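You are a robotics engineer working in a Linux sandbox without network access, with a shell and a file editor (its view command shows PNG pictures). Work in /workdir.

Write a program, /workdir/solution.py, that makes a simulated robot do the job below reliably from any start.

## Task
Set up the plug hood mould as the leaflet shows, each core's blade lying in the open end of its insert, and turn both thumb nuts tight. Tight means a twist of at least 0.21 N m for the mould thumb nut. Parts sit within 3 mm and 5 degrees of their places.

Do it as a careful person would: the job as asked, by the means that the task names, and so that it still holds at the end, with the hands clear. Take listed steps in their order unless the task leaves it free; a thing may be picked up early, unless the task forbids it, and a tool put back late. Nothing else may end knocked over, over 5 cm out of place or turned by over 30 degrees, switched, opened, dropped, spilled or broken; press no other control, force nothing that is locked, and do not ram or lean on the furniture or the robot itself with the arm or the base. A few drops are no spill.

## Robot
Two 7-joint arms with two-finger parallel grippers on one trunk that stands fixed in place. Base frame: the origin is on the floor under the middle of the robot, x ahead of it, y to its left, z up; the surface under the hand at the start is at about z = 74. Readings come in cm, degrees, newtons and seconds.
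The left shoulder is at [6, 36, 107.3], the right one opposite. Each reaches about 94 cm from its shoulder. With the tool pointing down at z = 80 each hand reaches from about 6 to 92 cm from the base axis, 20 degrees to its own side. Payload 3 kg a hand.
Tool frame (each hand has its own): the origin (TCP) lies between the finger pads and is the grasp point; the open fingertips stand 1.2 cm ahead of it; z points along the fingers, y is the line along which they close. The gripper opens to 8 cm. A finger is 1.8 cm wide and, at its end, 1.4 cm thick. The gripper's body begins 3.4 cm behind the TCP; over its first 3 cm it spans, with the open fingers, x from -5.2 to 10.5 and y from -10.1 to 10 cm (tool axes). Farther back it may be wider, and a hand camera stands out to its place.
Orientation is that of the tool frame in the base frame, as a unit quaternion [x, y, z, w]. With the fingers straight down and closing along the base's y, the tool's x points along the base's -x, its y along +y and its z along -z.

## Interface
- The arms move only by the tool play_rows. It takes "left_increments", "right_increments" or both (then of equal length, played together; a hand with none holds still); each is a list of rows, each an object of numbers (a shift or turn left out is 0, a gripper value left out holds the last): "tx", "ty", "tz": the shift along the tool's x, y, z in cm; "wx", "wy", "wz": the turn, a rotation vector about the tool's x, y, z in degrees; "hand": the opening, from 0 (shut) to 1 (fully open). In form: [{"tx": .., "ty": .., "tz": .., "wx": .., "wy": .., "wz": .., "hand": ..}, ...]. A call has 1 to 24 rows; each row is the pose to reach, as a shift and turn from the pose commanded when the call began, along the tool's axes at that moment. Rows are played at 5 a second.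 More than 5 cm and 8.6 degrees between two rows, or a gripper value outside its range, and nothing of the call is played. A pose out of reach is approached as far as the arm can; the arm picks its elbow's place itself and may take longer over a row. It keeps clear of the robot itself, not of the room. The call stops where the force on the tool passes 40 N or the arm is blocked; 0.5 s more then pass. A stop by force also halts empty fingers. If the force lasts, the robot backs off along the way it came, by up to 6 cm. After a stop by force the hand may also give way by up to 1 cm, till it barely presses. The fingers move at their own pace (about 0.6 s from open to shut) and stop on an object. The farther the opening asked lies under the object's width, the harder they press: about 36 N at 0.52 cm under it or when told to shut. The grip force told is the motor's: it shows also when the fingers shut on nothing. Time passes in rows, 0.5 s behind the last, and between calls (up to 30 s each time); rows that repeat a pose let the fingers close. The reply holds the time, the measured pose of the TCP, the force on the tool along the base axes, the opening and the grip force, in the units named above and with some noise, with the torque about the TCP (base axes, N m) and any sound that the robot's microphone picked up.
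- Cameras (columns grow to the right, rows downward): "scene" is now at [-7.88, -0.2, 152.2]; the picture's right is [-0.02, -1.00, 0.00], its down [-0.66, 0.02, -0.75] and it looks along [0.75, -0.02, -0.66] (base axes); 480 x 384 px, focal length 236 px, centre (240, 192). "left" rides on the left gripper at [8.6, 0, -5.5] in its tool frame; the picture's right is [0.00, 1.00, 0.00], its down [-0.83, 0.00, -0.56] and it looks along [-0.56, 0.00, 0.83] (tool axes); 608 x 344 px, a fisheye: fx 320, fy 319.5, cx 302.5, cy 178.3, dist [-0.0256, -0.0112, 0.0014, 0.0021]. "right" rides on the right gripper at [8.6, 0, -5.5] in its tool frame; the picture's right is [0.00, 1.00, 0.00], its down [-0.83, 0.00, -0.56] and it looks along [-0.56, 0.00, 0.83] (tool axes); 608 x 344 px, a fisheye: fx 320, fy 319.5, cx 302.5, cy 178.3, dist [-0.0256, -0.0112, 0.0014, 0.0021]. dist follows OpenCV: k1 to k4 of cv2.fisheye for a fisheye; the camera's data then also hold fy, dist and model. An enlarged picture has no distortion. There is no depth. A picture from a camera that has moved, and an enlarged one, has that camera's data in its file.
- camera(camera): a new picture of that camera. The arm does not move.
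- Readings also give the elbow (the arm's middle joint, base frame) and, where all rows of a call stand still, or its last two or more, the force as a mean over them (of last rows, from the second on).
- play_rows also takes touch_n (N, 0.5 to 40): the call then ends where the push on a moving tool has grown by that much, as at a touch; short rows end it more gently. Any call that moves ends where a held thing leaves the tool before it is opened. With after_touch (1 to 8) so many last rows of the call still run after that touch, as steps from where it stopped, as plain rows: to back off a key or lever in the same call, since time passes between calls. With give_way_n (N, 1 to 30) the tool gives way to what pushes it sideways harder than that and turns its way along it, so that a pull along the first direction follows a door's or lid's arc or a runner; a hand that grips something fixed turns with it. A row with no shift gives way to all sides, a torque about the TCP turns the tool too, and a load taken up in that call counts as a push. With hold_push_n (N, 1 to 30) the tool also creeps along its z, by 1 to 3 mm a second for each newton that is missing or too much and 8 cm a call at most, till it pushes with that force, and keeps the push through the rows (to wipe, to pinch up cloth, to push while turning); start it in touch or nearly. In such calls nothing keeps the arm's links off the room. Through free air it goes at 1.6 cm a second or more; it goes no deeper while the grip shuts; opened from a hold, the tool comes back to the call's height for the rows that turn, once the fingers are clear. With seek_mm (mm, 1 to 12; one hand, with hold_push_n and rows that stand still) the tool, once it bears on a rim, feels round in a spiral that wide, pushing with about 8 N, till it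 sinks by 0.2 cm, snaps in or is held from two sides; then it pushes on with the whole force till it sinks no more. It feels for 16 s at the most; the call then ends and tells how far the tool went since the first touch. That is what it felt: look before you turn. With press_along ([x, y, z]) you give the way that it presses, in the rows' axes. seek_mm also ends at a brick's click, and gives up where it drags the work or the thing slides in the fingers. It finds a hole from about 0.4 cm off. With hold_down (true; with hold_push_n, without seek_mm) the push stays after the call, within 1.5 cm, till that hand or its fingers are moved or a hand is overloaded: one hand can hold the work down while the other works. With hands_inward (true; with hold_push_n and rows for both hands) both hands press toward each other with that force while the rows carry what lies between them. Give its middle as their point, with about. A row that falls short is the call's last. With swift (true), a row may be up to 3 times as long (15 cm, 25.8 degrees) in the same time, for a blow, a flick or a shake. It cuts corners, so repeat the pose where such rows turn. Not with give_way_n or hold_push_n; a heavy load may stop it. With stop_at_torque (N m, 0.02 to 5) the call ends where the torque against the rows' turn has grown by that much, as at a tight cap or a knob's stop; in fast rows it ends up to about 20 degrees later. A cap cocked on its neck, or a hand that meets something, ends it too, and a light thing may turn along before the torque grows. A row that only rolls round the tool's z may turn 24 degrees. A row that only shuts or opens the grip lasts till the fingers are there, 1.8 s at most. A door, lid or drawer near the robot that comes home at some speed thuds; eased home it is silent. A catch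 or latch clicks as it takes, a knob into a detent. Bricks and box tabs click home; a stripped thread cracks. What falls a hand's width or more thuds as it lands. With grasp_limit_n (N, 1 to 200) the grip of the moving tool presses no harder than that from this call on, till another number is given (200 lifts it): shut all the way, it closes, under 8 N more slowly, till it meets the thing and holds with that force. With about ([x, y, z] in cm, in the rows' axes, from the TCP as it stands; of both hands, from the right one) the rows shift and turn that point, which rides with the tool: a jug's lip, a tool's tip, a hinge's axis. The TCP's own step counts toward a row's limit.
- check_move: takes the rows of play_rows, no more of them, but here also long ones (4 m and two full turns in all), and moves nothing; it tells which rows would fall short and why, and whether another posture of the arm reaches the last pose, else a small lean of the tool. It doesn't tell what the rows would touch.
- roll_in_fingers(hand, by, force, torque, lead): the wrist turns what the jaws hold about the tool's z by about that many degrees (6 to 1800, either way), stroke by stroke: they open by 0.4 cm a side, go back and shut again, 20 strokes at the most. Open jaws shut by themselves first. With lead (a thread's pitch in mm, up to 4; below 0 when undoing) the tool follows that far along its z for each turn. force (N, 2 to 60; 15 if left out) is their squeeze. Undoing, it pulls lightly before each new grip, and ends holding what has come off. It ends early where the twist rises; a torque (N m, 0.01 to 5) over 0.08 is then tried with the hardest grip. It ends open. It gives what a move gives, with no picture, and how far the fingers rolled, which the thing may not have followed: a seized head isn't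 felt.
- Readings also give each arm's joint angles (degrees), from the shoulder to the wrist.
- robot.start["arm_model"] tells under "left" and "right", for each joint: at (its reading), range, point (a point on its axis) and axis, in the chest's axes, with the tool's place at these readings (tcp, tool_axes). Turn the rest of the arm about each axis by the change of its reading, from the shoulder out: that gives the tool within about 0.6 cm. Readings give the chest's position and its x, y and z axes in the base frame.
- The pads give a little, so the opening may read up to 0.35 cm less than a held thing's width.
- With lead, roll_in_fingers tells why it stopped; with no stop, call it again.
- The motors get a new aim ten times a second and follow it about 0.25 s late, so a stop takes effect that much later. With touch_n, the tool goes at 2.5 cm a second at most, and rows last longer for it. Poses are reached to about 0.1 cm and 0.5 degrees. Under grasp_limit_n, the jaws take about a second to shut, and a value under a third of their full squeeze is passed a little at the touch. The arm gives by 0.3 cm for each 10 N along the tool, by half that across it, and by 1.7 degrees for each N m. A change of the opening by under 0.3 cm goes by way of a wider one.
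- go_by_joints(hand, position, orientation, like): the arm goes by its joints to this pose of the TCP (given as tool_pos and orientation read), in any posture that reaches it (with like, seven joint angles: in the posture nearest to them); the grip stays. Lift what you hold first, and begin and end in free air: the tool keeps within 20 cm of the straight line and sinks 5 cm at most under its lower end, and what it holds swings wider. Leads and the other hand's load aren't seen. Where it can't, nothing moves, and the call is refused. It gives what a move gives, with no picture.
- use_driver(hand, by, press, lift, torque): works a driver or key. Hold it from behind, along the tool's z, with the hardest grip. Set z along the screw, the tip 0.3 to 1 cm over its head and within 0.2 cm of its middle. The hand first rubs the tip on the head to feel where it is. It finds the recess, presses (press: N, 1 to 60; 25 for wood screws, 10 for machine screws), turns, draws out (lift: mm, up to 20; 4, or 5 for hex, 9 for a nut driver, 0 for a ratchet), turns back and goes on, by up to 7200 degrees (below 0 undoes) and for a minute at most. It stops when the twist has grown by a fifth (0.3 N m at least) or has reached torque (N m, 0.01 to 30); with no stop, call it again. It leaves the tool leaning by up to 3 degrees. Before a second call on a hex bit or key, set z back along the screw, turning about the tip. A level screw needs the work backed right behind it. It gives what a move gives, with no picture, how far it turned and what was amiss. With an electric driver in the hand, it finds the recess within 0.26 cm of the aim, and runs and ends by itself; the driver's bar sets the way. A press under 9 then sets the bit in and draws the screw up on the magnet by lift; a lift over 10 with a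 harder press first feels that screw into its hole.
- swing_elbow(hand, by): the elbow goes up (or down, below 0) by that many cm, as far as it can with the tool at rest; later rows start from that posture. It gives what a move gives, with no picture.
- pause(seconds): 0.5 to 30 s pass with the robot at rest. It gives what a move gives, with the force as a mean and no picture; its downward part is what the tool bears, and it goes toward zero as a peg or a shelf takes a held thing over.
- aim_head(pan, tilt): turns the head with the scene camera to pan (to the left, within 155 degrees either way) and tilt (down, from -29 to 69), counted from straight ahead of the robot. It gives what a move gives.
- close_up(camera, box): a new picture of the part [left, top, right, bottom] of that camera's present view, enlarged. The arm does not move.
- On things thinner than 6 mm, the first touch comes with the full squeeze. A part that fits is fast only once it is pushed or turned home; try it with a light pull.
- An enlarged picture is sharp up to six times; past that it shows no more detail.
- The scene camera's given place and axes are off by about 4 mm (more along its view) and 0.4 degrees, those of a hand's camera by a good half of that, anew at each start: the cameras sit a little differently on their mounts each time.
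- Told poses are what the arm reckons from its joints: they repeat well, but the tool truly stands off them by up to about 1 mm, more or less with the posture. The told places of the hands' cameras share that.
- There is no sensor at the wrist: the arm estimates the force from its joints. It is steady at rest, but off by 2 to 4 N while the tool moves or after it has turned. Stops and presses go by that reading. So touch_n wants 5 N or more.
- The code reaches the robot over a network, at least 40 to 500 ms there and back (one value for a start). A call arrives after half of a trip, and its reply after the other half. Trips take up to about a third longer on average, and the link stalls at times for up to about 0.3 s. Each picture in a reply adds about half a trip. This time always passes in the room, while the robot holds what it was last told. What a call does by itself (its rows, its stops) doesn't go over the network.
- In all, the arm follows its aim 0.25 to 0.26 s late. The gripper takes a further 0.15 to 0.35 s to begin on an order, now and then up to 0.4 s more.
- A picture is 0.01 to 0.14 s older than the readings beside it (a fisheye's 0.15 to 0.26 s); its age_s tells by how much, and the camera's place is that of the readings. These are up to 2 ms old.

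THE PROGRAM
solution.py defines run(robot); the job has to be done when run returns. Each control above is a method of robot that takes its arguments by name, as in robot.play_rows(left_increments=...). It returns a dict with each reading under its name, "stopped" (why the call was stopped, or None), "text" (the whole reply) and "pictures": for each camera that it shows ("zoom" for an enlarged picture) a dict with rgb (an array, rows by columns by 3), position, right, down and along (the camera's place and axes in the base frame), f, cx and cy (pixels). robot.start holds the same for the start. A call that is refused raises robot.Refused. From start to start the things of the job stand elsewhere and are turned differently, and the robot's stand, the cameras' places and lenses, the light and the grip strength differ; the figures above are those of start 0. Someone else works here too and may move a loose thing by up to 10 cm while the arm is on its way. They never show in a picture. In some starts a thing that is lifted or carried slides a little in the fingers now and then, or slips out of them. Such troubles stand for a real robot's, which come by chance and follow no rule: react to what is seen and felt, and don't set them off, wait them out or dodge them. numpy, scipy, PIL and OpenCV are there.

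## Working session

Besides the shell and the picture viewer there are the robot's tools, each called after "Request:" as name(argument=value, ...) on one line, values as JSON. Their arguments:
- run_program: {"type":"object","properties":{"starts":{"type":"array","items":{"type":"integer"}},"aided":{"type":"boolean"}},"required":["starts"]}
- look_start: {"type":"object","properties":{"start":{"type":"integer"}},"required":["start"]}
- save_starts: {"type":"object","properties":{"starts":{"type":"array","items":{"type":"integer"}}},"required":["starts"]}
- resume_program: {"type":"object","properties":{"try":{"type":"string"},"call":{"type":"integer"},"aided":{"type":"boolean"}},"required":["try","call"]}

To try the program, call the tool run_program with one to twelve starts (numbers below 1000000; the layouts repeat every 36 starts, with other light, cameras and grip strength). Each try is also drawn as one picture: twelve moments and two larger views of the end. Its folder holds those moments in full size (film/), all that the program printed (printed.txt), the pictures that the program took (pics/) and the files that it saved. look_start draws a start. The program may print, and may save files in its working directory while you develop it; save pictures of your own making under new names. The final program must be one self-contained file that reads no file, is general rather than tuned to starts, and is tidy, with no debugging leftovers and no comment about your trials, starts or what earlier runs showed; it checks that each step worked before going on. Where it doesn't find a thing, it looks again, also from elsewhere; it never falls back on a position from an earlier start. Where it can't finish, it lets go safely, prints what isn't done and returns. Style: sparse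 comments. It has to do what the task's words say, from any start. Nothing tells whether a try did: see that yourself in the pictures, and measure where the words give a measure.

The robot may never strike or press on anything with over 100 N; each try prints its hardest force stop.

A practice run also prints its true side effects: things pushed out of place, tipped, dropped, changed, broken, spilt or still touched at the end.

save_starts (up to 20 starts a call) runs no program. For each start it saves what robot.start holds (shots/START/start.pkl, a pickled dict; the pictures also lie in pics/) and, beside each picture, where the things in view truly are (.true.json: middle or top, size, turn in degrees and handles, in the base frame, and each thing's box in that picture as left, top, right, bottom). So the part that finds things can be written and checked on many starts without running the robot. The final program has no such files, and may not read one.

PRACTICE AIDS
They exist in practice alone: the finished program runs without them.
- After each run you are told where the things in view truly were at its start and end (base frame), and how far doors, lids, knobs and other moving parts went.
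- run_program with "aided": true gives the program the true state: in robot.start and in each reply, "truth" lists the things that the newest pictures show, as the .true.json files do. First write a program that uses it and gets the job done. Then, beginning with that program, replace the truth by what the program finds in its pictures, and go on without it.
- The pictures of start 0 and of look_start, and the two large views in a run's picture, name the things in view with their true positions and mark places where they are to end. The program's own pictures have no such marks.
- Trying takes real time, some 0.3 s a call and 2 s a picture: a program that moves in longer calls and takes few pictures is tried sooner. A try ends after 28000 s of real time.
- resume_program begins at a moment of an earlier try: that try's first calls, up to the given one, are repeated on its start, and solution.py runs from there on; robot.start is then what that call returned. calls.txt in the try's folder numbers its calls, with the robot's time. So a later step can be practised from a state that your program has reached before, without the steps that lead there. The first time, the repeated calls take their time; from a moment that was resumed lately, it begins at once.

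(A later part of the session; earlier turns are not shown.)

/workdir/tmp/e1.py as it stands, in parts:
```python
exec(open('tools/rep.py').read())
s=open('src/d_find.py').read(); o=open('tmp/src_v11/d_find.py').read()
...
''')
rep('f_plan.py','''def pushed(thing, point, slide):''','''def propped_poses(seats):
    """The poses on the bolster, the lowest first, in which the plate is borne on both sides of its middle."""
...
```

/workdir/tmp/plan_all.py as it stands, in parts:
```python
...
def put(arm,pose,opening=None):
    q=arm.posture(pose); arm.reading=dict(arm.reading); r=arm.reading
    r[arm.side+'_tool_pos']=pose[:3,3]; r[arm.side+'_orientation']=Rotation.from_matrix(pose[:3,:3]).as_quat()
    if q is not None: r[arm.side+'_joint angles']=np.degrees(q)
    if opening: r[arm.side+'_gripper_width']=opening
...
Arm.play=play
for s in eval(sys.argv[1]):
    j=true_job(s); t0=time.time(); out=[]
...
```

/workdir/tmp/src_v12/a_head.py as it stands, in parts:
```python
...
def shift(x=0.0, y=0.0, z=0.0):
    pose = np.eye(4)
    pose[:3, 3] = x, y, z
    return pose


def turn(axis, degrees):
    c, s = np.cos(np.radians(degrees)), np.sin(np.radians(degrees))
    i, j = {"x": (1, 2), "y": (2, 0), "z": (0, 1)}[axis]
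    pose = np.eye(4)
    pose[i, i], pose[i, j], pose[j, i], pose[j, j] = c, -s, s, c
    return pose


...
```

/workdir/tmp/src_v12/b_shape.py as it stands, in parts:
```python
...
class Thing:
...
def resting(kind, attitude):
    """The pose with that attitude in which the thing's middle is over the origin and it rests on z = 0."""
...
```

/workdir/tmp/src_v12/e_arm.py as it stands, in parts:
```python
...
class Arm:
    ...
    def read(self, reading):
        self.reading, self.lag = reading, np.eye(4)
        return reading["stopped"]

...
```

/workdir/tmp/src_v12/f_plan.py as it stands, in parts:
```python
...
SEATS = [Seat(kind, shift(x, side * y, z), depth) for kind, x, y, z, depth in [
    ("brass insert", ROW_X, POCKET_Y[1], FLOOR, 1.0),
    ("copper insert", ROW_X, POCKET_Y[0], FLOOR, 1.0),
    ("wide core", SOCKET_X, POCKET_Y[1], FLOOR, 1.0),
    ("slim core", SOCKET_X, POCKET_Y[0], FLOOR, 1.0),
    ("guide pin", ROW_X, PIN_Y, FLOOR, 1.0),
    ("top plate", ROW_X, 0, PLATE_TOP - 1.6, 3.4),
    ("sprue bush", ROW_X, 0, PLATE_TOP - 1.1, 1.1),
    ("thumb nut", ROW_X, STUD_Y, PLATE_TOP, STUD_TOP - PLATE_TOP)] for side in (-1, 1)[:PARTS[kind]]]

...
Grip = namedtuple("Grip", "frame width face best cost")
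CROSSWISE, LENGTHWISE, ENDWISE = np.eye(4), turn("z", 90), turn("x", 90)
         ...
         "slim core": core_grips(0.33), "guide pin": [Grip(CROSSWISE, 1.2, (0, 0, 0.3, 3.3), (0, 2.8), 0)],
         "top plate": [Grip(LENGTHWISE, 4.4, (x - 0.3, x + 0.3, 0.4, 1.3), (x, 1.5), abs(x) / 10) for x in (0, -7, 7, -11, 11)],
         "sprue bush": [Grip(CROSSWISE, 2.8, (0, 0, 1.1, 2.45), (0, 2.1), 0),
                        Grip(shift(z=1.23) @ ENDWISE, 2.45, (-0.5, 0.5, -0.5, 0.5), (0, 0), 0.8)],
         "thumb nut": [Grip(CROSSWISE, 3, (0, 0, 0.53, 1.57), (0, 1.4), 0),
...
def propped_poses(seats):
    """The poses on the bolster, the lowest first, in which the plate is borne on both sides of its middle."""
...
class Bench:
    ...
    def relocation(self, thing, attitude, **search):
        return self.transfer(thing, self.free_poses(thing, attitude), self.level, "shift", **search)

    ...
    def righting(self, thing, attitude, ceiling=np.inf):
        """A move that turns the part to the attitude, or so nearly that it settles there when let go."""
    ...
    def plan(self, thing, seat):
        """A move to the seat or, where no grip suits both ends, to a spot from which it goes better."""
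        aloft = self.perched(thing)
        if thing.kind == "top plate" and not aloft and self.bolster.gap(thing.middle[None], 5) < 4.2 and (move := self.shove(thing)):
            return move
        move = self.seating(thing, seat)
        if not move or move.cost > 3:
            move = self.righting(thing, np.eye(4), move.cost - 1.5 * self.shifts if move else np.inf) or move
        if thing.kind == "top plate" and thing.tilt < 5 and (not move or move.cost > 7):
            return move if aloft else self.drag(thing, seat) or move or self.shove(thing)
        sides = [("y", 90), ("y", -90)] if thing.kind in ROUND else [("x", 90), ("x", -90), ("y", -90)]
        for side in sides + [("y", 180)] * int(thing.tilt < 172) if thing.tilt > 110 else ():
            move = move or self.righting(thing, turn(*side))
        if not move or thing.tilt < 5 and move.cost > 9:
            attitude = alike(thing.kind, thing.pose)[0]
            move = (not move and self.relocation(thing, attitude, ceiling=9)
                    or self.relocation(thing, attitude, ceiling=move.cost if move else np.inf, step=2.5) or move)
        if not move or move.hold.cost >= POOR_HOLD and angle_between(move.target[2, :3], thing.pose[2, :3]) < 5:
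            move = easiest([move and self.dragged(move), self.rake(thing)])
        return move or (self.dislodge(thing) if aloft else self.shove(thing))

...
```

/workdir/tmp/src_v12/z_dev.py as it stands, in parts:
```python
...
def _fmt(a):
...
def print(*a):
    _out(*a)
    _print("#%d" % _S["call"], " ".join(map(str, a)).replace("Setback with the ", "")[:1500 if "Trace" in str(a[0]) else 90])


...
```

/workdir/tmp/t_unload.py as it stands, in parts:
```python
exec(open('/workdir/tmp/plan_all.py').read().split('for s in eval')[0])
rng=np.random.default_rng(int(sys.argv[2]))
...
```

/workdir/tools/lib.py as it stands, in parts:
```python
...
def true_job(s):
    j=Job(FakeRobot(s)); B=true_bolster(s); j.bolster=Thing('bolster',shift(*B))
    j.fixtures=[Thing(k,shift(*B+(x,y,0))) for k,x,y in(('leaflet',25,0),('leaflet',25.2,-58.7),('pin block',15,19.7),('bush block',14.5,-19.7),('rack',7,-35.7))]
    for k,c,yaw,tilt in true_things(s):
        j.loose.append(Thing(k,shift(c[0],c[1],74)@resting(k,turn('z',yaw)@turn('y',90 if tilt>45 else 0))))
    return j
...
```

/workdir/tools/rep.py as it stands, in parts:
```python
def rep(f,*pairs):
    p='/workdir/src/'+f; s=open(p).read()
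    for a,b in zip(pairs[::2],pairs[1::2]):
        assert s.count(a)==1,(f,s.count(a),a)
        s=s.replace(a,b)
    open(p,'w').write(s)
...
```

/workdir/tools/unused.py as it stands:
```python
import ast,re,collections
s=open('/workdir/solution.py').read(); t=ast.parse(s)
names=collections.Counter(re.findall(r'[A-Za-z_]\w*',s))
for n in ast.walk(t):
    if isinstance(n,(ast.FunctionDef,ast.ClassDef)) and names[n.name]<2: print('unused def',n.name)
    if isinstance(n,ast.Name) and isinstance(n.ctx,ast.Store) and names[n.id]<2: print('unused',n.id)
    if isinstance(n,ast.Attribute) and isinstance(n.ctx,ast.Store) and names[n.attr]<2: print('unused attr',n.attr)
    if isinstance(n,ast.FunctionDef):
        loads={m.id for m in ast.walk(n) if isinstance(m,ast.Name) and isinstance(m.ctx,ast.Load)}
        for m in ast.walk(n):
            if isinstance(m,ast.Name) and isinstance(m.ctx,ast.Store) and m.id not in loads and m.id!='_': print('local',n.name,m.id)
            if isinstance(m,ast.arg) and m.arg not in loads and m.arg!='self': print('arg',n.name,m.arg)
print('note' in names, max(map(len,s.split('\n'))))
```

```bash
cd /workdir; python3 - <<'P'
exec(open('tools/rep.py').read())
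rep('f_plan.py','''abs(x) / 10) for x in (0, -7, 7, -11, 11)],
''','''abs(x) / 10) for x in (0, -7, 7, -11, 11)]
         + [Grip(shift(z=0.8) @ ENDWISE, 1.6, (-2, 2, -0.3, 0.3), (x, 0), 0.5) for x in (-1.2, 1.2)],
''','''        for side in sides + [("y", 180)] * int(thing.tilt < 172) if thing.tilt > 110 else ():
            move = move or self.righting(thing, turn(*side))
''','''        for side in sides + [("y", 180)] * int(thing.tilt < 172) if thing.tilt > 110 else ():
            move = move or self.righting(thing, turn(*side))
        for tilt in (-50, 50) if thing.kind == "top plate" and thing.tilt > 60 else ():
            move = move or self.relocation(thing, turn("y", tilt))  # let go aslant, it sinks onto its underside
''')
P
cat > tmp/t_edge.py <<'P'
exec(open('/workdir/tmp/plan_all.py').read().split('for s in eval')[0])
j=true_job(13)
for a in j.arms: put(a,a.home)
j.done=SEATS[:10]; j.loose=[t for t in j.loose if t.kind in('sprue bush','thumb nut')]
B=j.bolster.pose
P=[B@shift(x,y)@resting('top plate',turn('z',yaw)@turn('y',t)) for x,y,yaw,t in((-14,0,0,90),(-14,0,10,-90),(12,0,5,90),(12,0,5,-90),(-14,0,0,180))]
Q=propped_poses(j.done); P+=list(B@Q[int(sys.argv[1])::len(Q)//9])
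for p in P[5*(sys.argv[1]!='0'):]:
    t=Thing('top plate',p); j.loose.append(t); t0=time.time(); m=j.plan(t,SEATS[10]); j.loose.pop()
    print(_fmt(t)[:-11],_fmt(m) if m else None,'-> t%.0f'%Thing('top plate',m.target).tilt if m else '','%.1fs'%(time.time()-t0),flush=True)
P
export OMP_NUM_THREADS=1; (timeout 250 python3 tmp/t_edge.py 0 > tmp/o1.txt 2>&1 &) ; timeout 250 python3 tmp/t_edge.py 17 > tmp/o2.txt 2>&1; sleep 15; cat tmp/o1.txt tmp/o2.txt | cut -c1-200
```

```text
top plate[ 49.  -11.   76.2] h0 t90 Move(right c8.29 w1.6 hc2.4 open3.8/2.8 pick y-90 l10 end y90 l35 SHIFT sl10 at[-1.8  0.   0.8]) -> t50 1.9s
top plate[ 49.  -11.   76.2] h10 t90 Move(right c7.48 w1.6 hc2.4 open3.8/2.8 pick y100 l10 end y90 l35 SHIFT sl10 at[1.8 0.  0.8]) -> t50 1.5s
top plate[ 75.  -11.   76.2] h5 t90 Move(right c9.13 w1.6 hc2.8 open3.8/2.8 pick y-85 l24 end y100 l33 SHIFT sl20 at[-1.2  0.   0.8]) -> t50 1.9s
top plate[ 75.  -11.   76.2] h5 t90 Move(right c10.31 w1.6 hc3.1 open3.8/2.8 pick y95 l21 end y95 l31 SHIFT sl20 at[ 1.8 -0.3  0.8]) -> t50 2.4s
top plate[ 49.  -11.   74.8] h180 t180 Move(left c9.60 w4.4 hc0.7 open6.6/5.6 pick y90 l38 end y-90 l52 SHIFT sl0 at[-0.  -0.1  0.1]) -> t90 1.5s
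top plate[ 56.24 -11.    74.8 ] h0 t0 Move(left c10.94 w0.2 hc0.0 open0.2/0.2 pick y-0 l0 end y-0 l0 PUSH sl0 at[ 0.   14.57  1.17]) -> t0 1.5s
top plate[ 68.6  -11.    76.23] h0 t85 Move(left c11.04 w0.2 hc0.0 open0.2/0.2 pick y-0 l0 end y-0 l0 PUSH sl0 at[-0.98 15.62 -0.09]) -> t85 1.4s
top plate[ 67.16 -11.    78.63] h0 t85 Move(right c8.05 w1.6 hc2.8 open3.8/2.8 pick y-90 l14 end y90 l30 SHIFT sl20 at[-1.2  0.   0.8]) -> t50 2.1s
top plate[ 60.92 -11.    79.42] h180 t175 Move(left c7.96 w4.4 hc1.1 open6.6/5.6 pick y94 l38 end y-90 l52 SHIFT sl0 at[-0.  -0.1  0. ]) -> t90 1.8s
top plate[ 61.4  -11.    79.68] h0 t50 Move(right c8.30 w1.6 hc2.8 open3.8/2.8 pick y90 l20 end y-90 l30 SHIFT sl-20 at[-1.2  0.   0.8]) -> t50 2.3s
top plate[ 62.6  -11.    79.96] h180 t105 Move(right c8.77 w1.6 hc2.8 open3.8/2.8 pick y-90 l35 end y90 l30 SHIFT sl20 at[-1.2  0.   0.8]) -> t50 2.2s
top plate[ 60.44 -11.    80.83] h0 t85 Move(right c8.07 w1.6 hc2.8 open3.8/2.8 pick y-90 l14 end y90 l30 SHIFT sl20 at[-1.2  0.   0.8]) -> t50 2.1s
top plate[ 60.92 -11.    80.88] h180 t100 Move(right c8.56 w1.6 hc2.8 open3.8/2.8 pick y-90 l29 end y90 l30 SHIFT sl20 at[-1.2  0.   0.8]) -> t50 2.1s
top plate[ 64.52 -11.    82.02] h180 t165 Move(left c8.93 w4.4 hc2.0 open6.6/5.6 pick y105 l47 end y-90 l45 SHIFT sl0 at[ 0.   0.  -0.3]) -> t90 1.8s
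top plate[ 64.4  -11.    83.48] h180 t105 Move(right c8.43 w1.6 hc2.8 open3.8/2.8 pick y90 l34 end y90 l30 SHIFT sl20 at[1.2 0.  0.8]) -> t50 1.9s
top plate[ 56.24 -11.    75.44] h0 t20 Move(left c10.94 w0.2 hc0.0 open0.2/0.2 pick y-0 l0 end y-0 l0 PUSH sl0 at[-0.09 15.02  0.55]) -> t20 1.3s
top plate[ 68.36 -11.    76.26] h180 t95 Move(left c11.04 w0.2 hc0.0 open0.2/0.2 pick y-0 l0 end y-0 l0 PUSH sl0 at[-1.16 15.62  0.1 ]) -> t95 1.2s
top plate[ 58.76 -11.    78.64] h0 t80 Move(right c7.23 w1.6 hc2.4 open3.8/2.8 pick y90 l0 end y90 l35 SHIFT sl10 at[1.8 0.  0.8]) -> t50 1.5s
top plate[ 60.68 -11.    79.44] h0 t5 Move(right c1.84 w4.4 hc0.2 open6.6/5.6 pick y90 l5 end y90 l0 SEAT sl0 at[0.  0.  1.3]) -> t0 0.2s
top plate[ 61.52 -11.    79.79] h0 t65 Move(right c7.85 w1.6 hc2.8 open3.8/2.8 pick y90 l6 end y-90 l30 SHIFT sl-20 at[-1.2  0.   0.8]) -> t50 2.0s
top plate[ 62.6  -11.    80.24] h180 t110 Move(right c9.01 w1.6 hc2.8 open3.8/2.8 pick y-90 l40 end y90 l30 SHIFT sl20 at[-1.2  0.   0.8]) -> t50 2.2s
top plate[ 59.84 -11.    80.83] h0 t75 Move(right c7.32 w1.6 hc2.4 open3.8/2.8 pick y90 l5 end y90 l35 SHIFT sl10 at[1.8 0.  0.8]) -> t50 1.6s
top plate[ 60.56 -11.    80.91] h180 t100 Move(right c8.18 w1.6 hc2.8 open3.8/2.8 pick y90 l29 end y90 l30 SHIFT sl20 at[1.2 0.  0.8]) -> t50 1.9s
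top plate[ 64.04 -11.    83.35] h180 t90 Move(right c7.63 w1.6 hc2.8 open3.8/2.8 pick y90 l19 end y90 l30 SHIFT sl20 at[1.2 0.  0.8]) -> t50 1.6s
```

```bash
cd /workdir; tools/build.sh; python3 tools/unused.py; cp solution.py tmp/sol_036.py
```

```text
2037 lines
unused def run
False 141
```

Request:
run_program(starts=[270,271,272,273,274,275,276,277,278,279,280,281], aided=false)

```text
start 270: the program ran to its end; ended at 812 s after 362 calls; force stops 0; side effects: none; picture: runs/036_start270/film.png
truly, at the start (base frame, cm): brass cavity insert middle [58.1, 25.3, 75.0], turned -87.0 degrees; wide core pin middle [53.5, -8.3, 75.6], turned 4.0 degrees; copper cavity insert middle [67.3, 21.4, 75.0], turned -74.0 degrees; slim core pin middle [72.7, -26.3, 75.6], turned 92.0 degrees; copper cavity insert middle [40.2, 5.6, 75.0], turned -114.0 degrees; slim core pin middle [47.2, 2.9, 75.6], turned 18.0 degrees; brass cavity insert middle [56.9, 15.0, 75.0], turned -72.0 degrees; wide core pin middle [81.9, 11.2, 75.6], turned 84.0 degrees; guide pin middle [80.1, -10.8, 76.1], turned -115.0 degrees; guide pin middle [51.8, 7.3, 76.1], turned -73.0 degrees; mould top plate middle [73.0, -1.2, 74.8], turned -89.0 degrees; sprue bush middle [65.0, -26.2, 75.2], turned -110.0 degrees; mould thumb nut middle [80.5, 4.4, 74.8], turned 80.0 degrees; mould thumb nut middle [53.0, 0.9, 74.8], turned -116.0 degrees; nylon spacer middle [60.0, -33.9, 78.3], turned -90.0 degrees; return spring middle [66.0, -33.9, 79.0], turned -90.0 degrees
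truly, at the end (base frame, cm): brass cavity insert middle [64.3, -6.4, 76.4], turned -90.0 degrees; wide core pin middle [62.2, -6.4, 77.0], turned -90.0 degrees; copper cavity insert middle [64.3, -2.8, 76.4], turned -90.0 degrees; slim core pin middle [62.1, 0.8, 77.0], turned -90.0 degrees; copper cavity insert middle [64.3, 0.8, 76.4], turned -90.0 degrees; slim core pin middle [62.2, -2.8, 77.0], turned -90.0 degrees; brass cavity insert middle [64.3, 4.4, 76.4], turned -90.0 degrees; wide core pin middle [62.2, 4.4, 77.0], turned -90.0 degrees; guide pin middle [64.3, 7.2, 77.5], turned -25.0 degrees; guide pin middle [64.3, -9.2, 77.5], turned -164.0 degrees; mould top plate middle [64.3, -1.0, 78.2], turned -90.0 degrees; sprue bush middle [64.3, -1.1, 79.2], turned -111.0 degrees; mould thumb nut middle [64.3, 9.8, 79.8], turned 42.0 degrees; mould thumb nut middle [64.3, -11.8, 79.8], turned -110.0 degrees; nylon spacer middle [60.0, -39.5, 78.3], turned -90.0 degrees; nylon spacer middle [60.0, -33.9, 78.3], turned -90.0 degrees
The mould is set up and both thumb nuts are tight.

start 271: the program ran to its end; ended at 926 s after 385 calls; force stops 0; side effects: none; picture: runs/036_start271/film.png
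truly, at the start (base frame, cm): brass cavity insert middle [57.4, 11.3, 75.0], turned -78.0 degrees; wide core pin middle [56.6, -33.3, 75.6], turned 108.0 degrees; copper cavity insert middle [65.4, 15.2, 75.0], turned -81.0 degrees; slim core pin middle [53.0, -17.8, 75.6], turned 104.0 degrees; copper cavity insert middle [53.8, 2.9, 75.0], turned -92.0 degrees; slim core pin middle [70.5, -27.4, 75.6], turned 129.0 degrees; brass cavity insert middle [63.7, 7.9, 75.0], turned -112.0 degrees; wide core pin middle [54.8, -23.9, 75.6], turned -152.0 degrees; guide pin middle [54.6, -7.1, 76.1], turned -106.0 degrees; guide pin middle [79.6, -11.3, 76.1], turned -90.0 degrees; mould top plate middle [74.6, -9.6, 74.8], turned -88.0 degrees; sprue bush middle [83.2, -20.9, 75.2], turned -49.0 degrees; mould thumb nut middle [83.3, 0.7, 74.8], turned -74.0 degrees; mould thumb nut middle [73.3, -37.3, 74.8], turned 65.0 degrees; nylon spacer middle [60.0, -43.9, 78.3], turned -90.0 degrees; guide rod middle [72.5, -43.9, 84.2], turned -90.0 degrees
truly, at the end (base frame, cm): brass cavity insert middle [64.2, -16.4, 76.4], turned -90.0 degrees; wide core pin middle [62.2, -5.6, 77.0], turned -90.0 degrees; copper cavity insert middle [64.3, -12.8, 76.4], turned -89.0 degrees; slim core pin middle [62.2, -12.8, 77.0], turned -90.0 degrees; copper cavity insert middle [64.3, -9.2, 76.4], turned -90.0 degrees; slim core pin middle [62.2, -9.2, 77.0], turned -90.0 degrees; brass cavity insert middle [64.3, -5.6, 76.4], turned -89.0 degrees; wide core pin middle [62.2, -16.4, 77.0], turned -90.0 degrees; guide pin middle [64.2, -19.2, 77.5], turned 29.0 degrees; guide pin middle [64.2, -2.8, 77.5], turned 0.0 degrees; mould top plate middle [64.2, -11.0, 78.2], turned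 -90.0 degrees; sprue bush middle [64.1, -11.0, 79.2], turned -48.0 degrees; mould thumb nut middle [64.3, -0.2, 79.8], turned 12.0 degrees; mould thumb nut middle [64.3, -21.8, 79.8], turned 47.0 degrees; nylon spacer middle [60.0, -49.5, 78.3], turned -90.0 degrees; nylon spacer middle [60.0, -43.9, 78.3], turned -90.0 degrees
Setback with the top plate: stopped in row 4 (right hand): the held thing left the tool; the commanded pose is now the measured one
Setback with the thumb nut: the thumb nut is not in the fingers
The mould is set up and both thumb nuts are tight.

start 272: the program ran to its end; ended at 916 s after 453 calls; force stops 0; side effects: none; picture: runs/036_start272/film.png
truly, at the start (base frame, cm): brass cavity insert middle [56.0, 17.4, 75.0], turned -84.0 degrees; wide core pin middle [68.3, -25.9, 75.6], turned -114.0 degrees; copper cavity insert middle [67.7, 19.6, 75.0], turned -95.0 degrees; slim core pin middle [52.7, -17.1, 75.6], turned 12.0 degrees; copper cavity insert middle [61.5, 11.1, 75.0], turned -47.0 degrees; slim core pin middle [54.1, 2.0, 75.6], turned 141.0 degrees; brass cavity insert middle [67.5, 13.2, 75.0], turned 71.0 degrees; wide core pin middle [61.9, -30.5, 75.6], turned -103.0 degrees; guide pin middle [55.6, -3.3, 76.1], turned -15.0 degrees; guide pin middle [42.9, 3.6, 76.1], turned -56.0 degrees; mould top plate middle [74.9, -3.5, 74.8], turned -93.0 degrees; sprue bush middle [47.7, -26.5, 75.2], turned 112.0 degrees; mould thumb nut middle [82.0, 3.7, 74.8], turned 64.0 degrees; mould thumb nut middle [81.6, -7.9, 74.8], turned 123.0 degrees; mould bolster middle [63.0, -6.0, 77.6], turned -90.0 degrees; nylon spacer middle [60.0, -38.9, 78.3], turned -90.0 degrees
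truly, at the end (base frame, cm): brass cavity insert middle [64.2, -11.3, 76.4], turned -90.0 degrees; wide core pin middle [62.2, -11.4, 77.0], turned -90.0 degrees; copper cavity insert middle [64.3, -7.7, 76.4], turned -90.0 degrees; slim core pin middle [62.1, -4.2, 77.0], turned -90.0 degrees; copper cavity insert middle [64.2, -4.1, 76.4], turned -90.0 degrees; slim core pin middle [62.2, -7.8, 77.0], turned -90.0 degrees; brass cavity insert middle [64.3, -0.5, 76.4], turned -90.0 degrees; wide core pin middle [62.1, -0.5, 77.0], turned -89.0 degrees; guide pin middle [64.2, 2.3, 77.5], turned 77.0 degrees; guide pin middle [64.3, -14.1, 77.5], turned -130.0 degrees; mould top plate middle [64.2, -5.9, 78.2], turned -90.0 degrees; sprue bush middle [64.3, -5.9, 79.2], turned 32.0 degrees; mould thumb nut middle [64.2, 4.9, 79.8], turned 21.0 degrees; mould thumb nut middle [64.3, -16.7, 79.8], turned 61.0 degrees; nylon spacer middle [60.0, -44.5, 78.3], turned -90.0 degrees; nylon spacer middle [60.0, -38.9, 78.3], turned -90.0 degrees
Setback with the sprue bush: stopped in row 8 (right hand): the held thing left the tool; the commanded pose is now the measured one
Setback with the thumb nut: the thumb nut is not in the fingers
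The mould is set up and both thumb nuts are tight.

start 273: the program ran to its end; ended at 752 s after 345 calls; force stops 0; side effects: none; picture: runs/036_start273/film.png
truly, at the start (base frame, cm): brass cavity insert middle [50.7, 14.6, 75.0], turned -89.0 degrees; wide core pin middle [52.6, 6.5, 75.6], turned -83.0 degrees; copper cavity insert middle [59.6, 15.8, 75.0], turned -89.0 degrees; slim core pin middle [44.4, -28.0, 75.6], turned 140.0 degrees; copper cavity insert middle [44.4, 11.8, 75.0], turned -93.0 degrees; slim core pin middle [45.5, -4.9, 75.6], turned 82.0 degrees; brass cavity insert middle [67.5, 22.1, 75.0], turned 18.0 degrees; wide core pin middle [61.1, -24.6, 75.6], turned -177.0 degrees; guide pin middle [81.6, 25.3, 76.1], turned -136.0 degrees; guide pin middle [70.2, -2.0, 76.1], turned 79.0 degrees; mould top plate middle [75.0, -1.0, 74.8], turned -90.0 degrees; sprue bush middle [82.6, -13.2, 75.2], turned 144.0 degrees; mould thumb nut middle [82.9, -6.2, 74.8], turned 10.0 degrees; mould thumb nut middle [67.9, -19.1, 74.8], turned 111.0 degrees; guide rod middle [72.5, -33.9, 84.2], turned -90.0 degrees; press iron middle [80.0, -36.7, 87.8], turned -90.0 degrees
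truly, at the end (base frame, cm): brass cavity insert middle [64.3, -6.4, 76.4], turned -90.0 degrees; wide core pin middle [62.2, -6.4, 77.0], turned -90.0 degrees; copper cavity insert middle [64.3, -2.8, 76.4], turned -90.0 degrees; slim core pin middle [62.2, 0.8, 77.0], turned -90.0 degrees; copper cavity insert middle [64.3, 0.8, 76.4], turned -90.0 degrees; slim core pin middle [62.2, -2.8, 77.0], turned -90.0 degrees; brass cavity insert middle [64.3, 4.4, 76.4], turned -90.0 degrees; wide core pin middle [62.2, 4.4, 77.0], turned -90.0 degrees; guide pin middle [64.3, -9.2, 77.5], turned 134.0 degrees; guide pin middle [64.3, 7.2, 77.5], turned 169.0 degrees; mould top plate middle [64.2, -1.1, 78.2], turned -90.0 degrees; sprue bush middle [64.2, -1.1, 79.2], turned 144.0 degrees; mould thumb nut middle [64.3, 9.8, 79.8], turned -3.0 degrees; mould thumb nut middle [64.3, -11.8, 79.8], turned 63.0 degrees; nylon spacer middle [60.0, -39.5, 78.3], turned -90.0 degrees; nylon spacer middle [60.0, -33.9, 78.3], turned -90.0 degrees
The mould is set up and both thumb nuts are tight.

start 274: the program ran to its end; ended at 845 s after 391 calls; force stops 1, the hardest at 40 N; side effects: none; picture: runs/036_start274/film.png
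truly, at the start (base frame, cm): brass cavity insert middle [55.4, 16.3, 75.0], turned -113.0 degrees; wide core pin middle [57.0, -36.0, 75.6], turned 164.0 degrees; copper cavity insert middle [66.9, 13.1, 75.0], turned -94.0 degrees; slim core pin middle [38.3, -20.7, 75.6], turned -158.0 degrees; copper cavity insert middle [54.6, 3.8, 75.0], turned -129.0 degrees; slim core pin middle [83.7, -36.3, 75.6], turned -37.0 degrees; brass cavity insert middle [65.6, 8.4, 75.0], turned -86.0 degrees; wide core pin middle [71.4, -28.6, 75.6], turned -14.0 degrees; guide pin middle [51.5, -5.4, 76.1], turned -80.0 degrees; guide pin middle [54.8, -12.4, 76.1], turned -11.0 degrees; mould top plate middle [72.6, -9.8, 74.8], turned -94.0 degrees; sprue bush middle [51.4, -17.4, 75.2], turned 137.0 degrees; mould thumb nut middle [86.3, 21.0, 74.8], turned 48.0 degrees; mould thumb nut middle [80.7, -17.3, 74.8], turned 103.0 degrees; mould bolster middle [63.0, -11.0, 77.6], turned -90.0 degrees; guide pin block middle [78.0, 8.7, 74.9], turned -90.0 degrees
truly, at the end (base frame, cm): brass cavity insert middle [64.3, -16.4, 76.4], turned -90.0 degrees; wide core pin middle [62.2, -5.6, 77.0], turned -90.0 degrees; copper cavity insert middle [64.3, -12.8, 76.4], turned -90.0 degrees; slim core pin middle [62.2, -12.8, 77.0], turned -90.0 degrees; copper cavity insert middle [64.3, -9.2, 76.4], turned -90.0 degrees; slim core pin middle [62.2, -9.2, 77.0], turned -90.0 degrees; brass cavity insert middle [64.3, -5.6, 76.4], turned -90.0 degrees; wide core pin middle [62.2, -16.4, 77.0], turned -90.0 degrees; guide pin middle [64.3, -2.8, 77.5], turned 11.0 degrees; guide pin middle [64.3, -19.2, 77.5], turned -85.0 degrees; mould top plate middle [64.3, -11.1, 78.2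], turned -90.0 degrees; sprue bush middle [64.3, -11.1, 79.2], turned 137.0 degrees; mould thumb nut middle [64.3, -0.2, 79.8], turned 68.0 degrees; mould thumb nut middle [64.3, -21.8, 79.8], turned 104.0 degrees; nylon spacer middle [60.0, -49.5, 78.3], turned -90.0 degrees; nylon spacer middle [60.0, -43.9, 78.3], turned -90.0 degrees
Setback with the copper insert: stopped in row 5 (left hand): the held thing left the tool; the commanded pose is now the measured one
Setback with the slim core: the slim core is not in the fingers
The mould is set up and both thumb nuts are tight.

start 275: the program ran to its end; ended at 1088 s after 441 calls; force stops 0; side effects: none; picture: runs/036_start275/film.png
truly, at the start (base frame, cm): brass cavity insert middle [50.8, 24.0, 75.0], turned -22.0 degrees; wide core pin middle [43.7, -12.4, 75.6], turned -86.0 degrees; copper cavity insert middle [71.3, 26.1, 75.0], turned 51.0 degrees; slim core pin middle [86.7, -26.5, 75.6], turned 137.0 degrees; copper cavity insert middle [43.4, 4.3, 75.0], turned -9.0 degrees; slim core pin middle [54.0, -14.3, 75.6], turned -136.0 degrees; brass cavity insert middle [62.5, 19.8, 75.0], turned -91.0 degrees; wide core pin middle [68.7, -28.8, 75.6], turned 83.0 degrees; guide pin middle [70.3, -10.9, 76.1], turned -159.0 degrees; guide pin middle [61.8, 15.2, 76.1], turned 100.0 degrees; mould top plate middle [75.3, -0.9, 74.8], turned -91.0 degrees; sprue bush middle [48.5, 6.8, 75.2], turned -94.0 degrees; mould thumb nut middle [81.2, 0.0, 74.8], turned 3.0 degrees; mould thumb nut middle [66.7, -17.3, 74.8], turned -30.0 degrees; nylon spacer middle [60.0, -33.9, 78.3], turned -90.0 degrees; guide rod middle [72.5, -33.9, 84.2], turned -90.0 degrees
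truly, at the end (base frame, cm): brass cavity insert middle [64.3, 4.4, 76.4], turned -89.0 degrees; wide core pin middle [62.2, -6.4, 77.0], turned -90.0 degrees; copper cavity insert middle [64.3, 0.8, 76.4], turned -90.0 degrees; slim core pin middle [62.2, 0.8, 77.0], turned -90.0 degrees; copper cavity insert middle [64.3, -2.8, 76.4], turned -90.0 degrees; slim core pin middle [62.2, -2.8, 77.0], turned -90.0 degrees; brass cavity insert middle [64.2, -6.4, 76.4], turned -90.0 degrees; wide core pin middle [62.2, 4.4, 77.0], turned -90.0 degrees; guide pin middle [64.3, 7.2, 77.5], turned -69.0 degrees; guide pin middle [64.3, -9.2, 77.5], turned 115.0 degrees; mould top plate middle [64.3, -1.0, 78.2], turned -90.0 degrees; sprue bush middle [64.3, -1.0, 79.2], turned -94.0 degrees; mould thumb nut middle [64.3, 9.8, 79.8], turned -13.0 degrees; mould thumb nut middle [64.3, -11.8, 79.8], turned -61.0 degrees; nylon spacer middle [60.0, -39.5, 78.3], turned -90.0 degrees; nylon spacer middle [60.0, -33.9, 78.3], turned -90.0 degrees
Setback with the slim core: stopped in row 11 (right hand): the held thing left the tool; the commanded pose is now the measured one
Setback with the slim core: stopped in row 9 (right hand): the held thing left the tool; the commanded pose is now the measured one
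Setback with the slim core: stopped in row 2 (left hand): the held thing left the tool; the commanded pose is now the measured one
The mould is set up and both thumb nuts are tight.

start 276: the program ran to its end; ended at 808 s after 360 calls; force stops 0; side effects: none; picture: runs/036_start276/film.png
truly, at the start (base frame, cm): brass cavity insert middle [50.3, 12.6, 75.0], turned -77.0 degrees; wide core pin middle [50.1, 7.0, 75.6], turned -135.0 degrees; copper cavity insert middle [71.3, 25.2, 75.0], turned -97.0 degrees; slim core pin middle [49.1, -19.2, 75.6], turned 9.0 degrees; copper cavity insert middle [56.4, 14.6, 75.0], turned -86.0 degrees; slim core pin middle [42.8, -6.4, 75.6], turned -160.0 degrees; brass cavity insert middle [66.9, 19.6, 75.0], turned -86.0 degrees; wide core pin middle [63.1, -21.9, 75.6], turned -14.0 degrees; guide pin middle [83.4, 28.1, 76.1], turned -155.0 degrees; guide pin middle [83.9, -2.9, 76.1], turned 31.0 degrees; mould top plate middle [73.8, -0.7, 74.8], turned -95.0 degrees; sprue bush middle [51.7, -1.3, 75.2], turned -41.0 degrees; mould thumb nut middle [81.2, 7.6, 74.8], turned -144.0 degrees; mould thumb nut middle [82.5, -8.1, 74.8], turned 7.0 degrees; nylon spacer middle [60.0, -33.9, 78.3], turned -90.0 degrees; guide rod middle [72.5, -33.9, 84.2], turned -90.0 degrees
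truly, at the end (base frame, cm): brass cavity insert middle [64.2, 4.5, 76.4], turned -90.0 degrees; wide core pin middle [62.1, -6.4, 77.0], turned -90.0 degrees; copper cavity insert middle [64.3, 0.9, 76.4], turned -90.0 degrees; slim core pin middle [62.1, 0.8, 77.0], turned -90.0 degrees; copper cavity insert middle [64.3, -2.7, 76.4], turned -90.0 degrees; slim core pin middle [62.2, -2.8, 77.0], turned -90.0 degrees; brass cavity insert middle [64.3, -6.3, 76.4], turned -90.0 degrees; wide core pin middle [62.1, 4.4, 77.0], turned -90.0 degrees; guide pin middle [64.3, -9.1, 77.5], turned 115.0 degrees; guide pin middle [64.2, 7.2, 77.5], turned 106.0 degrees; mould top plate middle [64.2, -1.0, 78.2], turned -90.0 degrees; sprue bush middle [64.2, -1.0, 79.2], turned -42.0 degrees; mould thumb nut middle [64.2, 9.9, 79.8], turned 145.0 degrees; mould thumb nut middle [64.3, -11.7, 79.8], turned 8.0 degrees; nylon spacer middle [60.0, -39.5, 78.3], turned -90.0 degrees; nylon spacer middle [60.0, -33.9, 78.3], turned -90.0 degrees
The mould is set up and both thumb nuts are tight.

start 277: the program ran to its end; ended at 1008 s after 408 calls; force stops 0; side effects: none; picture: runs/036_start277/film.png
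truly, at the start (base frame, cm): brass cavity insert middle [54.2, 10.5, 75.0], turned -165.0 degrees; wide core pin middle [59.7, -21.2, 75.6], turned -9.0 degrees; copper cavity insert middle [62.5, 26.3, 75.0], turned -98.0 degrees; slim core pin middle [50.4, -13.2, 75.6], turned 98.0 degrees; copper cavity insert middle [47.9, 3.8, 75.0], turned -105.0 degrees; slim core pin middle [49.2, -32.0, 75.6], turned -146.0 degrees; brass cavity insert middle [63.5, 17.9, 75.0], turned 39.0 degrees; wide core pin middle [43.0, -16.6, 75.6], turned -18.0 degrees; guide pin middle [72.6, 17.3, 76.1], turned -179.0 degrees; guide pin middle [66.8, 19.5, 74.6], turned 112.0 degrees; mould top plate middle [74.5, -2.5, 74.8], turned -96.0 degrees; sprue bush middle [69.1, -20.9, 75.2], turned -79.0 degrees; mould thumb nut middle [83.1, 5.2, 74.8], turned -176.0 degrees; mould thumb nut middle [86.7, -27.1, 74.8], turned 32.0 degrees; guide rod middle [72.5, -33.9, 84.2], turned -90.0 degrees; return spring middle [66.0, -33.9, 79.0], turned -90.0 degrees
truly, at the end (base frame, cm): brass cavity insert middle [64.3, -6.4, 76.4], turned -90.0 degrees; wide core pin middle [62.2, 4.4, 77.0], turned -90.0 degrees; copper cavity insert middle [64.3, -2.7, 76.4], turned -90.0 degrees; slim core pin middle [62.1, -2.8, 77.0], turned -90.0 degrees; copper cavity insert middle [64.2, 0.9, 76.4], turned -90.0 degrees; slim core pin middle [62.1, 0.8, 77.0], turned -90.0 degrees; brass cavity insert middle [64.3, 4.4, 76.4], turned -90.0 degrees; wide core pin middle [62.2, -6.4, 77.0], turned -90.0 degrees; guide pin middle [64.3, -9.2, 77.5], turned 91.0 degrees; guide pin middle [64.3, 7.2, 77.5], turned 108.0 degrees; mould top plate middle [64.3, -1.0, 78.2], turned -90.0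 degrees; sprue bush middle [64.3, -1.1, 79.2], turned -78.0 degrees; mould thumb nut middle [64.2, -11.8, 79.8], turned -177.0 degrees; mould thumb nut middle [64.3, 9.8, 79.8], turned -11.0 degrees; nylon spacer middle [60.0, -39.5, 78.3], turned -90.0 degrees; nylon spacer middle [60.0, -33.9, 78.3], turned -90.0 degrees
Setback with the guide pin: no guide pin is within reach
The mould is set up and both thumb nuts are tight.

start 278: the program ran to its end; ended at 1062 s after 456 calls; force stops 1, the hardest at 40 N; side effects: none; picture: runs/036_start278/film.png
truly, at the start (base frame, cm): brass cavity insert middle [45.9, 17.2, 75.0], turned -75.0 degrees; wide core pin middle [83.0, -6.6, 75.6], turned 5.0 degrees; copper cavity insert middle [67.5, 24.9, 75.0], turned -132.0 degrees; slim core pin middle [48.7, 0.1, 75.6], turned -121.0 degrees; copper cavity insert middle [59.0, 17.5, 75.0], turned 146.0 degrees; slim core pin middle [44.0, -17.1, 75.6], turned 50.0 degrees; brass cavity insert middle [64.5, 16.5, 75.0], turned -171.0 degrees; wide core pin middle [66.2, -23.1, 75.6], turned -113.0 degrees; guide pin middle [53.3, 14.7, 76.1], turned -18.0 degrees; guide pin middle [84.7, 3.6, 76.1], turned 10.0 degrees; mould top plate middle [75.1, -1.2, 74.8], turned -93.0 degrees; sprue bush middle [53.8, -19.3, 75.2], turned 95.0 degrees; mould thumb nut middle [74.9, 31.3, 74.8], turned 132.0 degrees; mould thumb nut middle [82.1, 8.3, 74.8], turned -2.0 degrees; mould bolster middle [63.0, -1.0, 77.6], turned -90.0 degrees; nylon spacer middle [60.0, -33.9, 78.3], turned -90.0 degrees
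truly, at the end (base frame, cm): brass cavity insert middle [64.2, -6.4, 76.4], turned -91.0 degrees; wide core pin middle [62.1, 4.5, 77.0], turned -90.0 degrees; copper cavity insert middle [64.2, -2.8, 76.4], turned -91.0 degrees; slim core pin middle [62.1, -2.8, 77.0], turned -90.0 degrees; copper cavity insert middle [64.2, 0.8, 76.4], turned -90.0 degrees; slim core pin middle [62.1, 0.8, 77.0], turned -90.0 degrees; brass cavity insert middle [64.2, 4.4, 76.4], turned -90.0 degrees; wide core pin middle [62.1, -6.3, 77.0], turned -90.0 degrees; guide pin middle [64.2, -9.2, 77.5], turned -94.0 degrees; guide pin middle [64.2, 7.2, 77.5], turned 124.0 degrees; mould top plate middle [64.2, -0.9, 78.2], turned -91.0 degrees; sprue bush middle [64.2, -0.9, 79.2], turned 121.0 degrees; mould thumb nut middle [64.2, -11.8, 79.8], turned 152.0 degrees; mould thumb nut middle [64.2, 9.8, 79.8], turned 19.0 degrees; nylon spacer middle [60.0, -39.5, 78.3], turned -90.0 degrees; nylon spacer middle [60.0, -33.9, 78.3], turned -90.0 degrees
Setback with the copper insert: the copper insert is not where it was seen
Setback with the copper insert: stopped in row 8 (left hand): the held thing left the tool; the commanded pose is now the measured one
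Setback with the sprue bush: stopped in row 8 (left hand): the held thing left the tool; the commanded pose is now the measured one
The mould is set up and both thumb nuts are tight.

start 279: the program ran to its end; ended at 719 s after 324 calls; force stops 0; side effects: none; picture: runs/036_start279/film.png
truly, at the start (base frame, cm): brass cavity insert middle [62.3, 36.8, 75.0], turned -54.0 degrees; wide core pin middle [72.4, -0.7, 75.6], turned -72.0 degrees; copper cavity insert middle [69.4, 35.6, 75.0], turned -74.0 degrees; slim core pin middle [62.5, -10.8, 75.6], turned -60.0 degrees; copper cavity insert middle [59.0, 26.1, 75.0], turned -62.0 degrees; slim core pin middle [44.0, -4.7, 75.6], turned -167.0 degrees; brass cavity insert middle [69.0, 28.2, 75.0], turned -97.0 degrees; wide core pin middle [74.8, 5.9, 75.6], turned 58.0 degrees; guide pin middle [63.8, 24.1, 76.1], turned -73.0 degrees; guide pin middle [74.9, 36.1, 76.1], turned -109.0 degrees; mould top plate middle [51.0, 17.6, 74.8], turned 92.0 degrees; sprue bush middle [80.8, -0.2, 75.2], turned 115.0 degrees; mould thumb nut middle [80.5, 11.4, 74.8], turned -113.0 degrees; mould thumb nut middle [75.0, 21.6, 74.8], turned 2.0 degrees; nylon spacer middle [60.0, -23.9, 78.3], turned -90.0 degrees; return spring middle [66.0, -23.9, 79.0], turned -90.0 degrees
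truly, at the end (base frame, cm): brass cavity insert middle [64.2, 3.7, 76.4], turned -90.0 degrees; wide core pin middle [62.1, 3.6, 77.0], turned -90.0 degrees; copper cavity insert middle [64.3, 10.9, 76.4], turned -90.0 degrees; slim core pin middle [62.1, 7.2, 77.0], turned -90.0 degrees; copper cavity insert middle [64.2, 7.2, 76.4], turned -89.0 degrees; slim core pin middle [62.1, 10.8, 77.0], turned -90.0 degrees; brass cavity insert middle [64.2, 14.4, 76.4], turned -89.0 degrees; wide core pin middle [62.1, 14.5, 77.0], turned -90.0 degrees; guide pin middle [64.2, 17.2, 77.5], turned -73.0 degrees; guide pin middle [64.2, 0.8, 77.5], turned 160.0 degrees; mould top plate middle [64.3, 9.0, 78.2], turned 90.0 degrees; sprue bush middle [64.3, 9.0, 79.2], turned 116.0 degrees; mould thumb nut middle [64.2, 19.8, 79.8], turned -152.0 degrees; mould thumb nut middle [64.2, -1.8, 79.8], turned -24.0 degrees; new press base middle [62.0, -49.5, 85.5], turned -90.0 degrees; pegged anvil middle [56.0, -66.7, 75.9], turned -86.0 degrees
The mould is set up and both thumb nuts are tight.

start 280: the program ran to its end; ended at 854 s after 367 calls; force stops 0; side effects: none; picture: runs/036_start280/film.png
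truly, at the start (base frame, cm): brass cavity insert middle [62.2, 35.7, 75.0], turned -60.0 degrees; wide core pin middle [51.4, 1.8, 75.6], turned 5.0 degrees; copper cavity insert middle [68.8, 36.1, 75.0], turned -82.0 degrees; slim core pin middle [74.7, -11.9, 75.6], turned -132.0 degrees; copper cavity insert middle [58.2, 26.5, 75.0], turned -97.0 degrees; slim core pin middle [57.0, -10.9, 75.6], turned 18.0 degrees; brass cavity insert middle [73.0, 29.9, 75.0], turned -115.0 degrees; wide core pin middle [60.8, 10.1, 75.6], turned -4.0 degrees; guide pin middle [45.7, 32.3, 76.1], turned 18.0 degrees; guide pin middle [80.0, 37.4, 76.1], turned 159.0 degrees; mould top plate middle [77.9, 10.7, 74.8], turned -89.0 degrees; sprue bush middle [86.5, -1.9, 75.2], turned -167.0 degrees; mould thumb nut middle [85.0, 12.5, 74.8], turned 164.0 degrees; mould thumb nut middle [88.0, 3.9, 74.8], turned -79.0 degrees; guide rod middle [77.5, -23.9, 84.2], turned -90.0 degrees; press iron middle [85.0, -26.7, 87.8], turned -90.0 degrees
truly, at the end (base frame, cm): brass cavity insert middle [69.3, 14.4, 76.4], turned -90.0 degrees; wide core pin middle [67.2, 3.6, 77.0], turned -90.0 degrees; copper cavity insert middle [69.3, 10.8, 76.4], turned -90.0 degrees; slim core pin middle [67.2, 10.8, 77.0], turned -90.0 degrees; copper cavity insert middle [69.3, 7.3, 76.4], turned -90.0 degrees; slim core pin middle [67.2, 7.2, 77.0], turned -90.0 degrees; brass cavity insert middle [69.3, 3.6, 76.4], turned -91.0 degrees; wide core pin middle [67.2, 14.4, 77.0], turned -90.0 degrees; guide pin middle [69.3, 17.2, 77.5], turned 93.0 degrees; guide pin middle [69.3, 0.8, 77.5], turned 68.0 degrees; mould top plate middle [69.2, 9.0, 78.2], turned -90.0 degrees; sprue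 bush middle [69.3, 9.0, 79.2], turned -152.0 degrees; mould thumb nut middle [69.3, -1.8, 79.8], turned 117.0 degrees; mould thumb nut middle [69.3, 19.8, 79.8], turned -4.0 degrees; new press base middle [67.0, -49.5, 85.5], turned -90.0 degrees; pegged anvil middle [61.0, -66.7, 75.9], turned -86.0 degrees
The mould is set up and both thumb nuts are tight.

start 281: the program ran to its end; ended at 1290 s after 555 calls; force stops 1, the hardest at 40 N; side effects: none; picture: runs/036_start281/film.png
truly, at the start (base frame, cm): brass cavity insert middle [63.3, 23.8, 75.0], turned -85.0 degrees; wide core pin middle [52.6, -14.8, 75.6], turned -144.0 degrees; copper cavity insert middle [70.1, 26.4, 75.0], turned -110.0 degrees; slim core pin middle [70.7, -22.2, 75.6], turned -145.0 degrees; copper cavity insert middle [55.4, 10.3, 75.0], turned -57.0 degrees; slim core pin middle [45.8, -15.1, 75.6], turned 25.0 degrees; brass cavity insert middle [69.2, 17.4, 75.0], turned -73.0 degrees; wide core pin middle [61.5, -23.5, 75.6], turned 7.0 degrees; guide pin middle [77.9, 23.2, 74.6], turned -163.0 degrees; guide pin middle [58.3, 25.5, 76.1], turned -116.0 degrees; mould top plate middle [79.5, -1.8, 74.8], turned -90.0 degrees; sprue bush middle [86.3, 3.8, 75.2], turned -43.0 degrees; mould thumb nut middle [90.3, 25.8, 74.8], turned 146.0 degrees; mould thumb nut middle [59.4, -5.5, 74.8], turned 22.0 degrees; guide pin block middle [79.3, 16.8, 74.9], turned -80.0 degrees; mould bolster middle [68.0, -1.0, 77.6], turned -90.0 degrees
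truly, at the end (base frame, cm): brass cavity insert middle [69.2, 4.5, 76.4], turned -90.0 degrees; wide core pin middle [67.1, 4.4, 77.0], turned -89.0 degrees; copper cavity insert middle [69.2, 0.9, 76.4], turned -90.0 degrees; slim core pin middle [67.1, -2.8, 77.0], turned -90.0 degrees; copper cavity insert middle [69.2, -2.8, 76.4], turned -90.0 degrees; slim core pin middle [67.1, 0.9, 77.0], turned -89.0 degrees; brass cavity insert middle [69.3, -6.3, 76.4], turned -90.0 degrees; wide core pin middle [67.2, -6.4, 77.0], turned -90.0 degrees; guide pin middle [69.1, 7.2, 77.5], turned -138.0 degrees; guide pin middle [69.3, -9.2, 77.5], turned 154.0 degrees; mould top plate middle [69.2, -0.9, 78.2], turned -89.0 degrees; sprue bush middle [69.2, -1.0, 79.2], turned -56.0 degrees; mould thumb nut middle [69.1, 9.8, 79.8], turned 17.0 degrees; mould thumb nut middle [69.3, -11.8, 79.8], turned 38.0 degrees; nylon spacer middle [65.0, -39.5, 78.3], turned -90.0 degrees; nylon spacer middle [65.0, -33.9, 78.3], turned -90.0 degrees
Setback with the copper insert: stopped in row 9 (left hand): the held thing left the tool; the commanded pose is now the measured one
Setback with the wide core: stopped in row 7 (left hand): the held thing left the tool; the commanded pose is now the measured one
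The mould is set up and both thumb nuts are tight.
```

```bash
cd /workdir; ls runs/036_start274 runs/036_start274/film; head -5 runs/036_start274/calls.txt | cut -c1-300; for s in 274 278 281; do echo == $s; grep -n -i "40 N\|force" runs/036_start$s/calls.txt | cut -c1-300 | head -5; done; echo; grep -i "roll_in" runs/036_start270/calls.txt | cut -c1-400
```

```text
runs/036_start274:
calls.txt
film
film.png
pics
printed.txt
solution.py

runs/036_start274/film:
00_0s.png
01_31s.png
02_75s.png
03_113s.png
04_143s.png
05_182s.png
06_252s.png
07_318s.png
08_405s.png
09_555s.png
10_700s.png
11_845s.png
1 2.6 s play_rows
2 4.9 s play_rows
3 6.0 s aim_head
4 6.1 s close_up
5 6.2 s close_up
== 274
== 278
== 281

280 595.6 s roll_in_fingers
283 612.0 s roll_in_fingers
352 794.0 s roll_in_fingers
```

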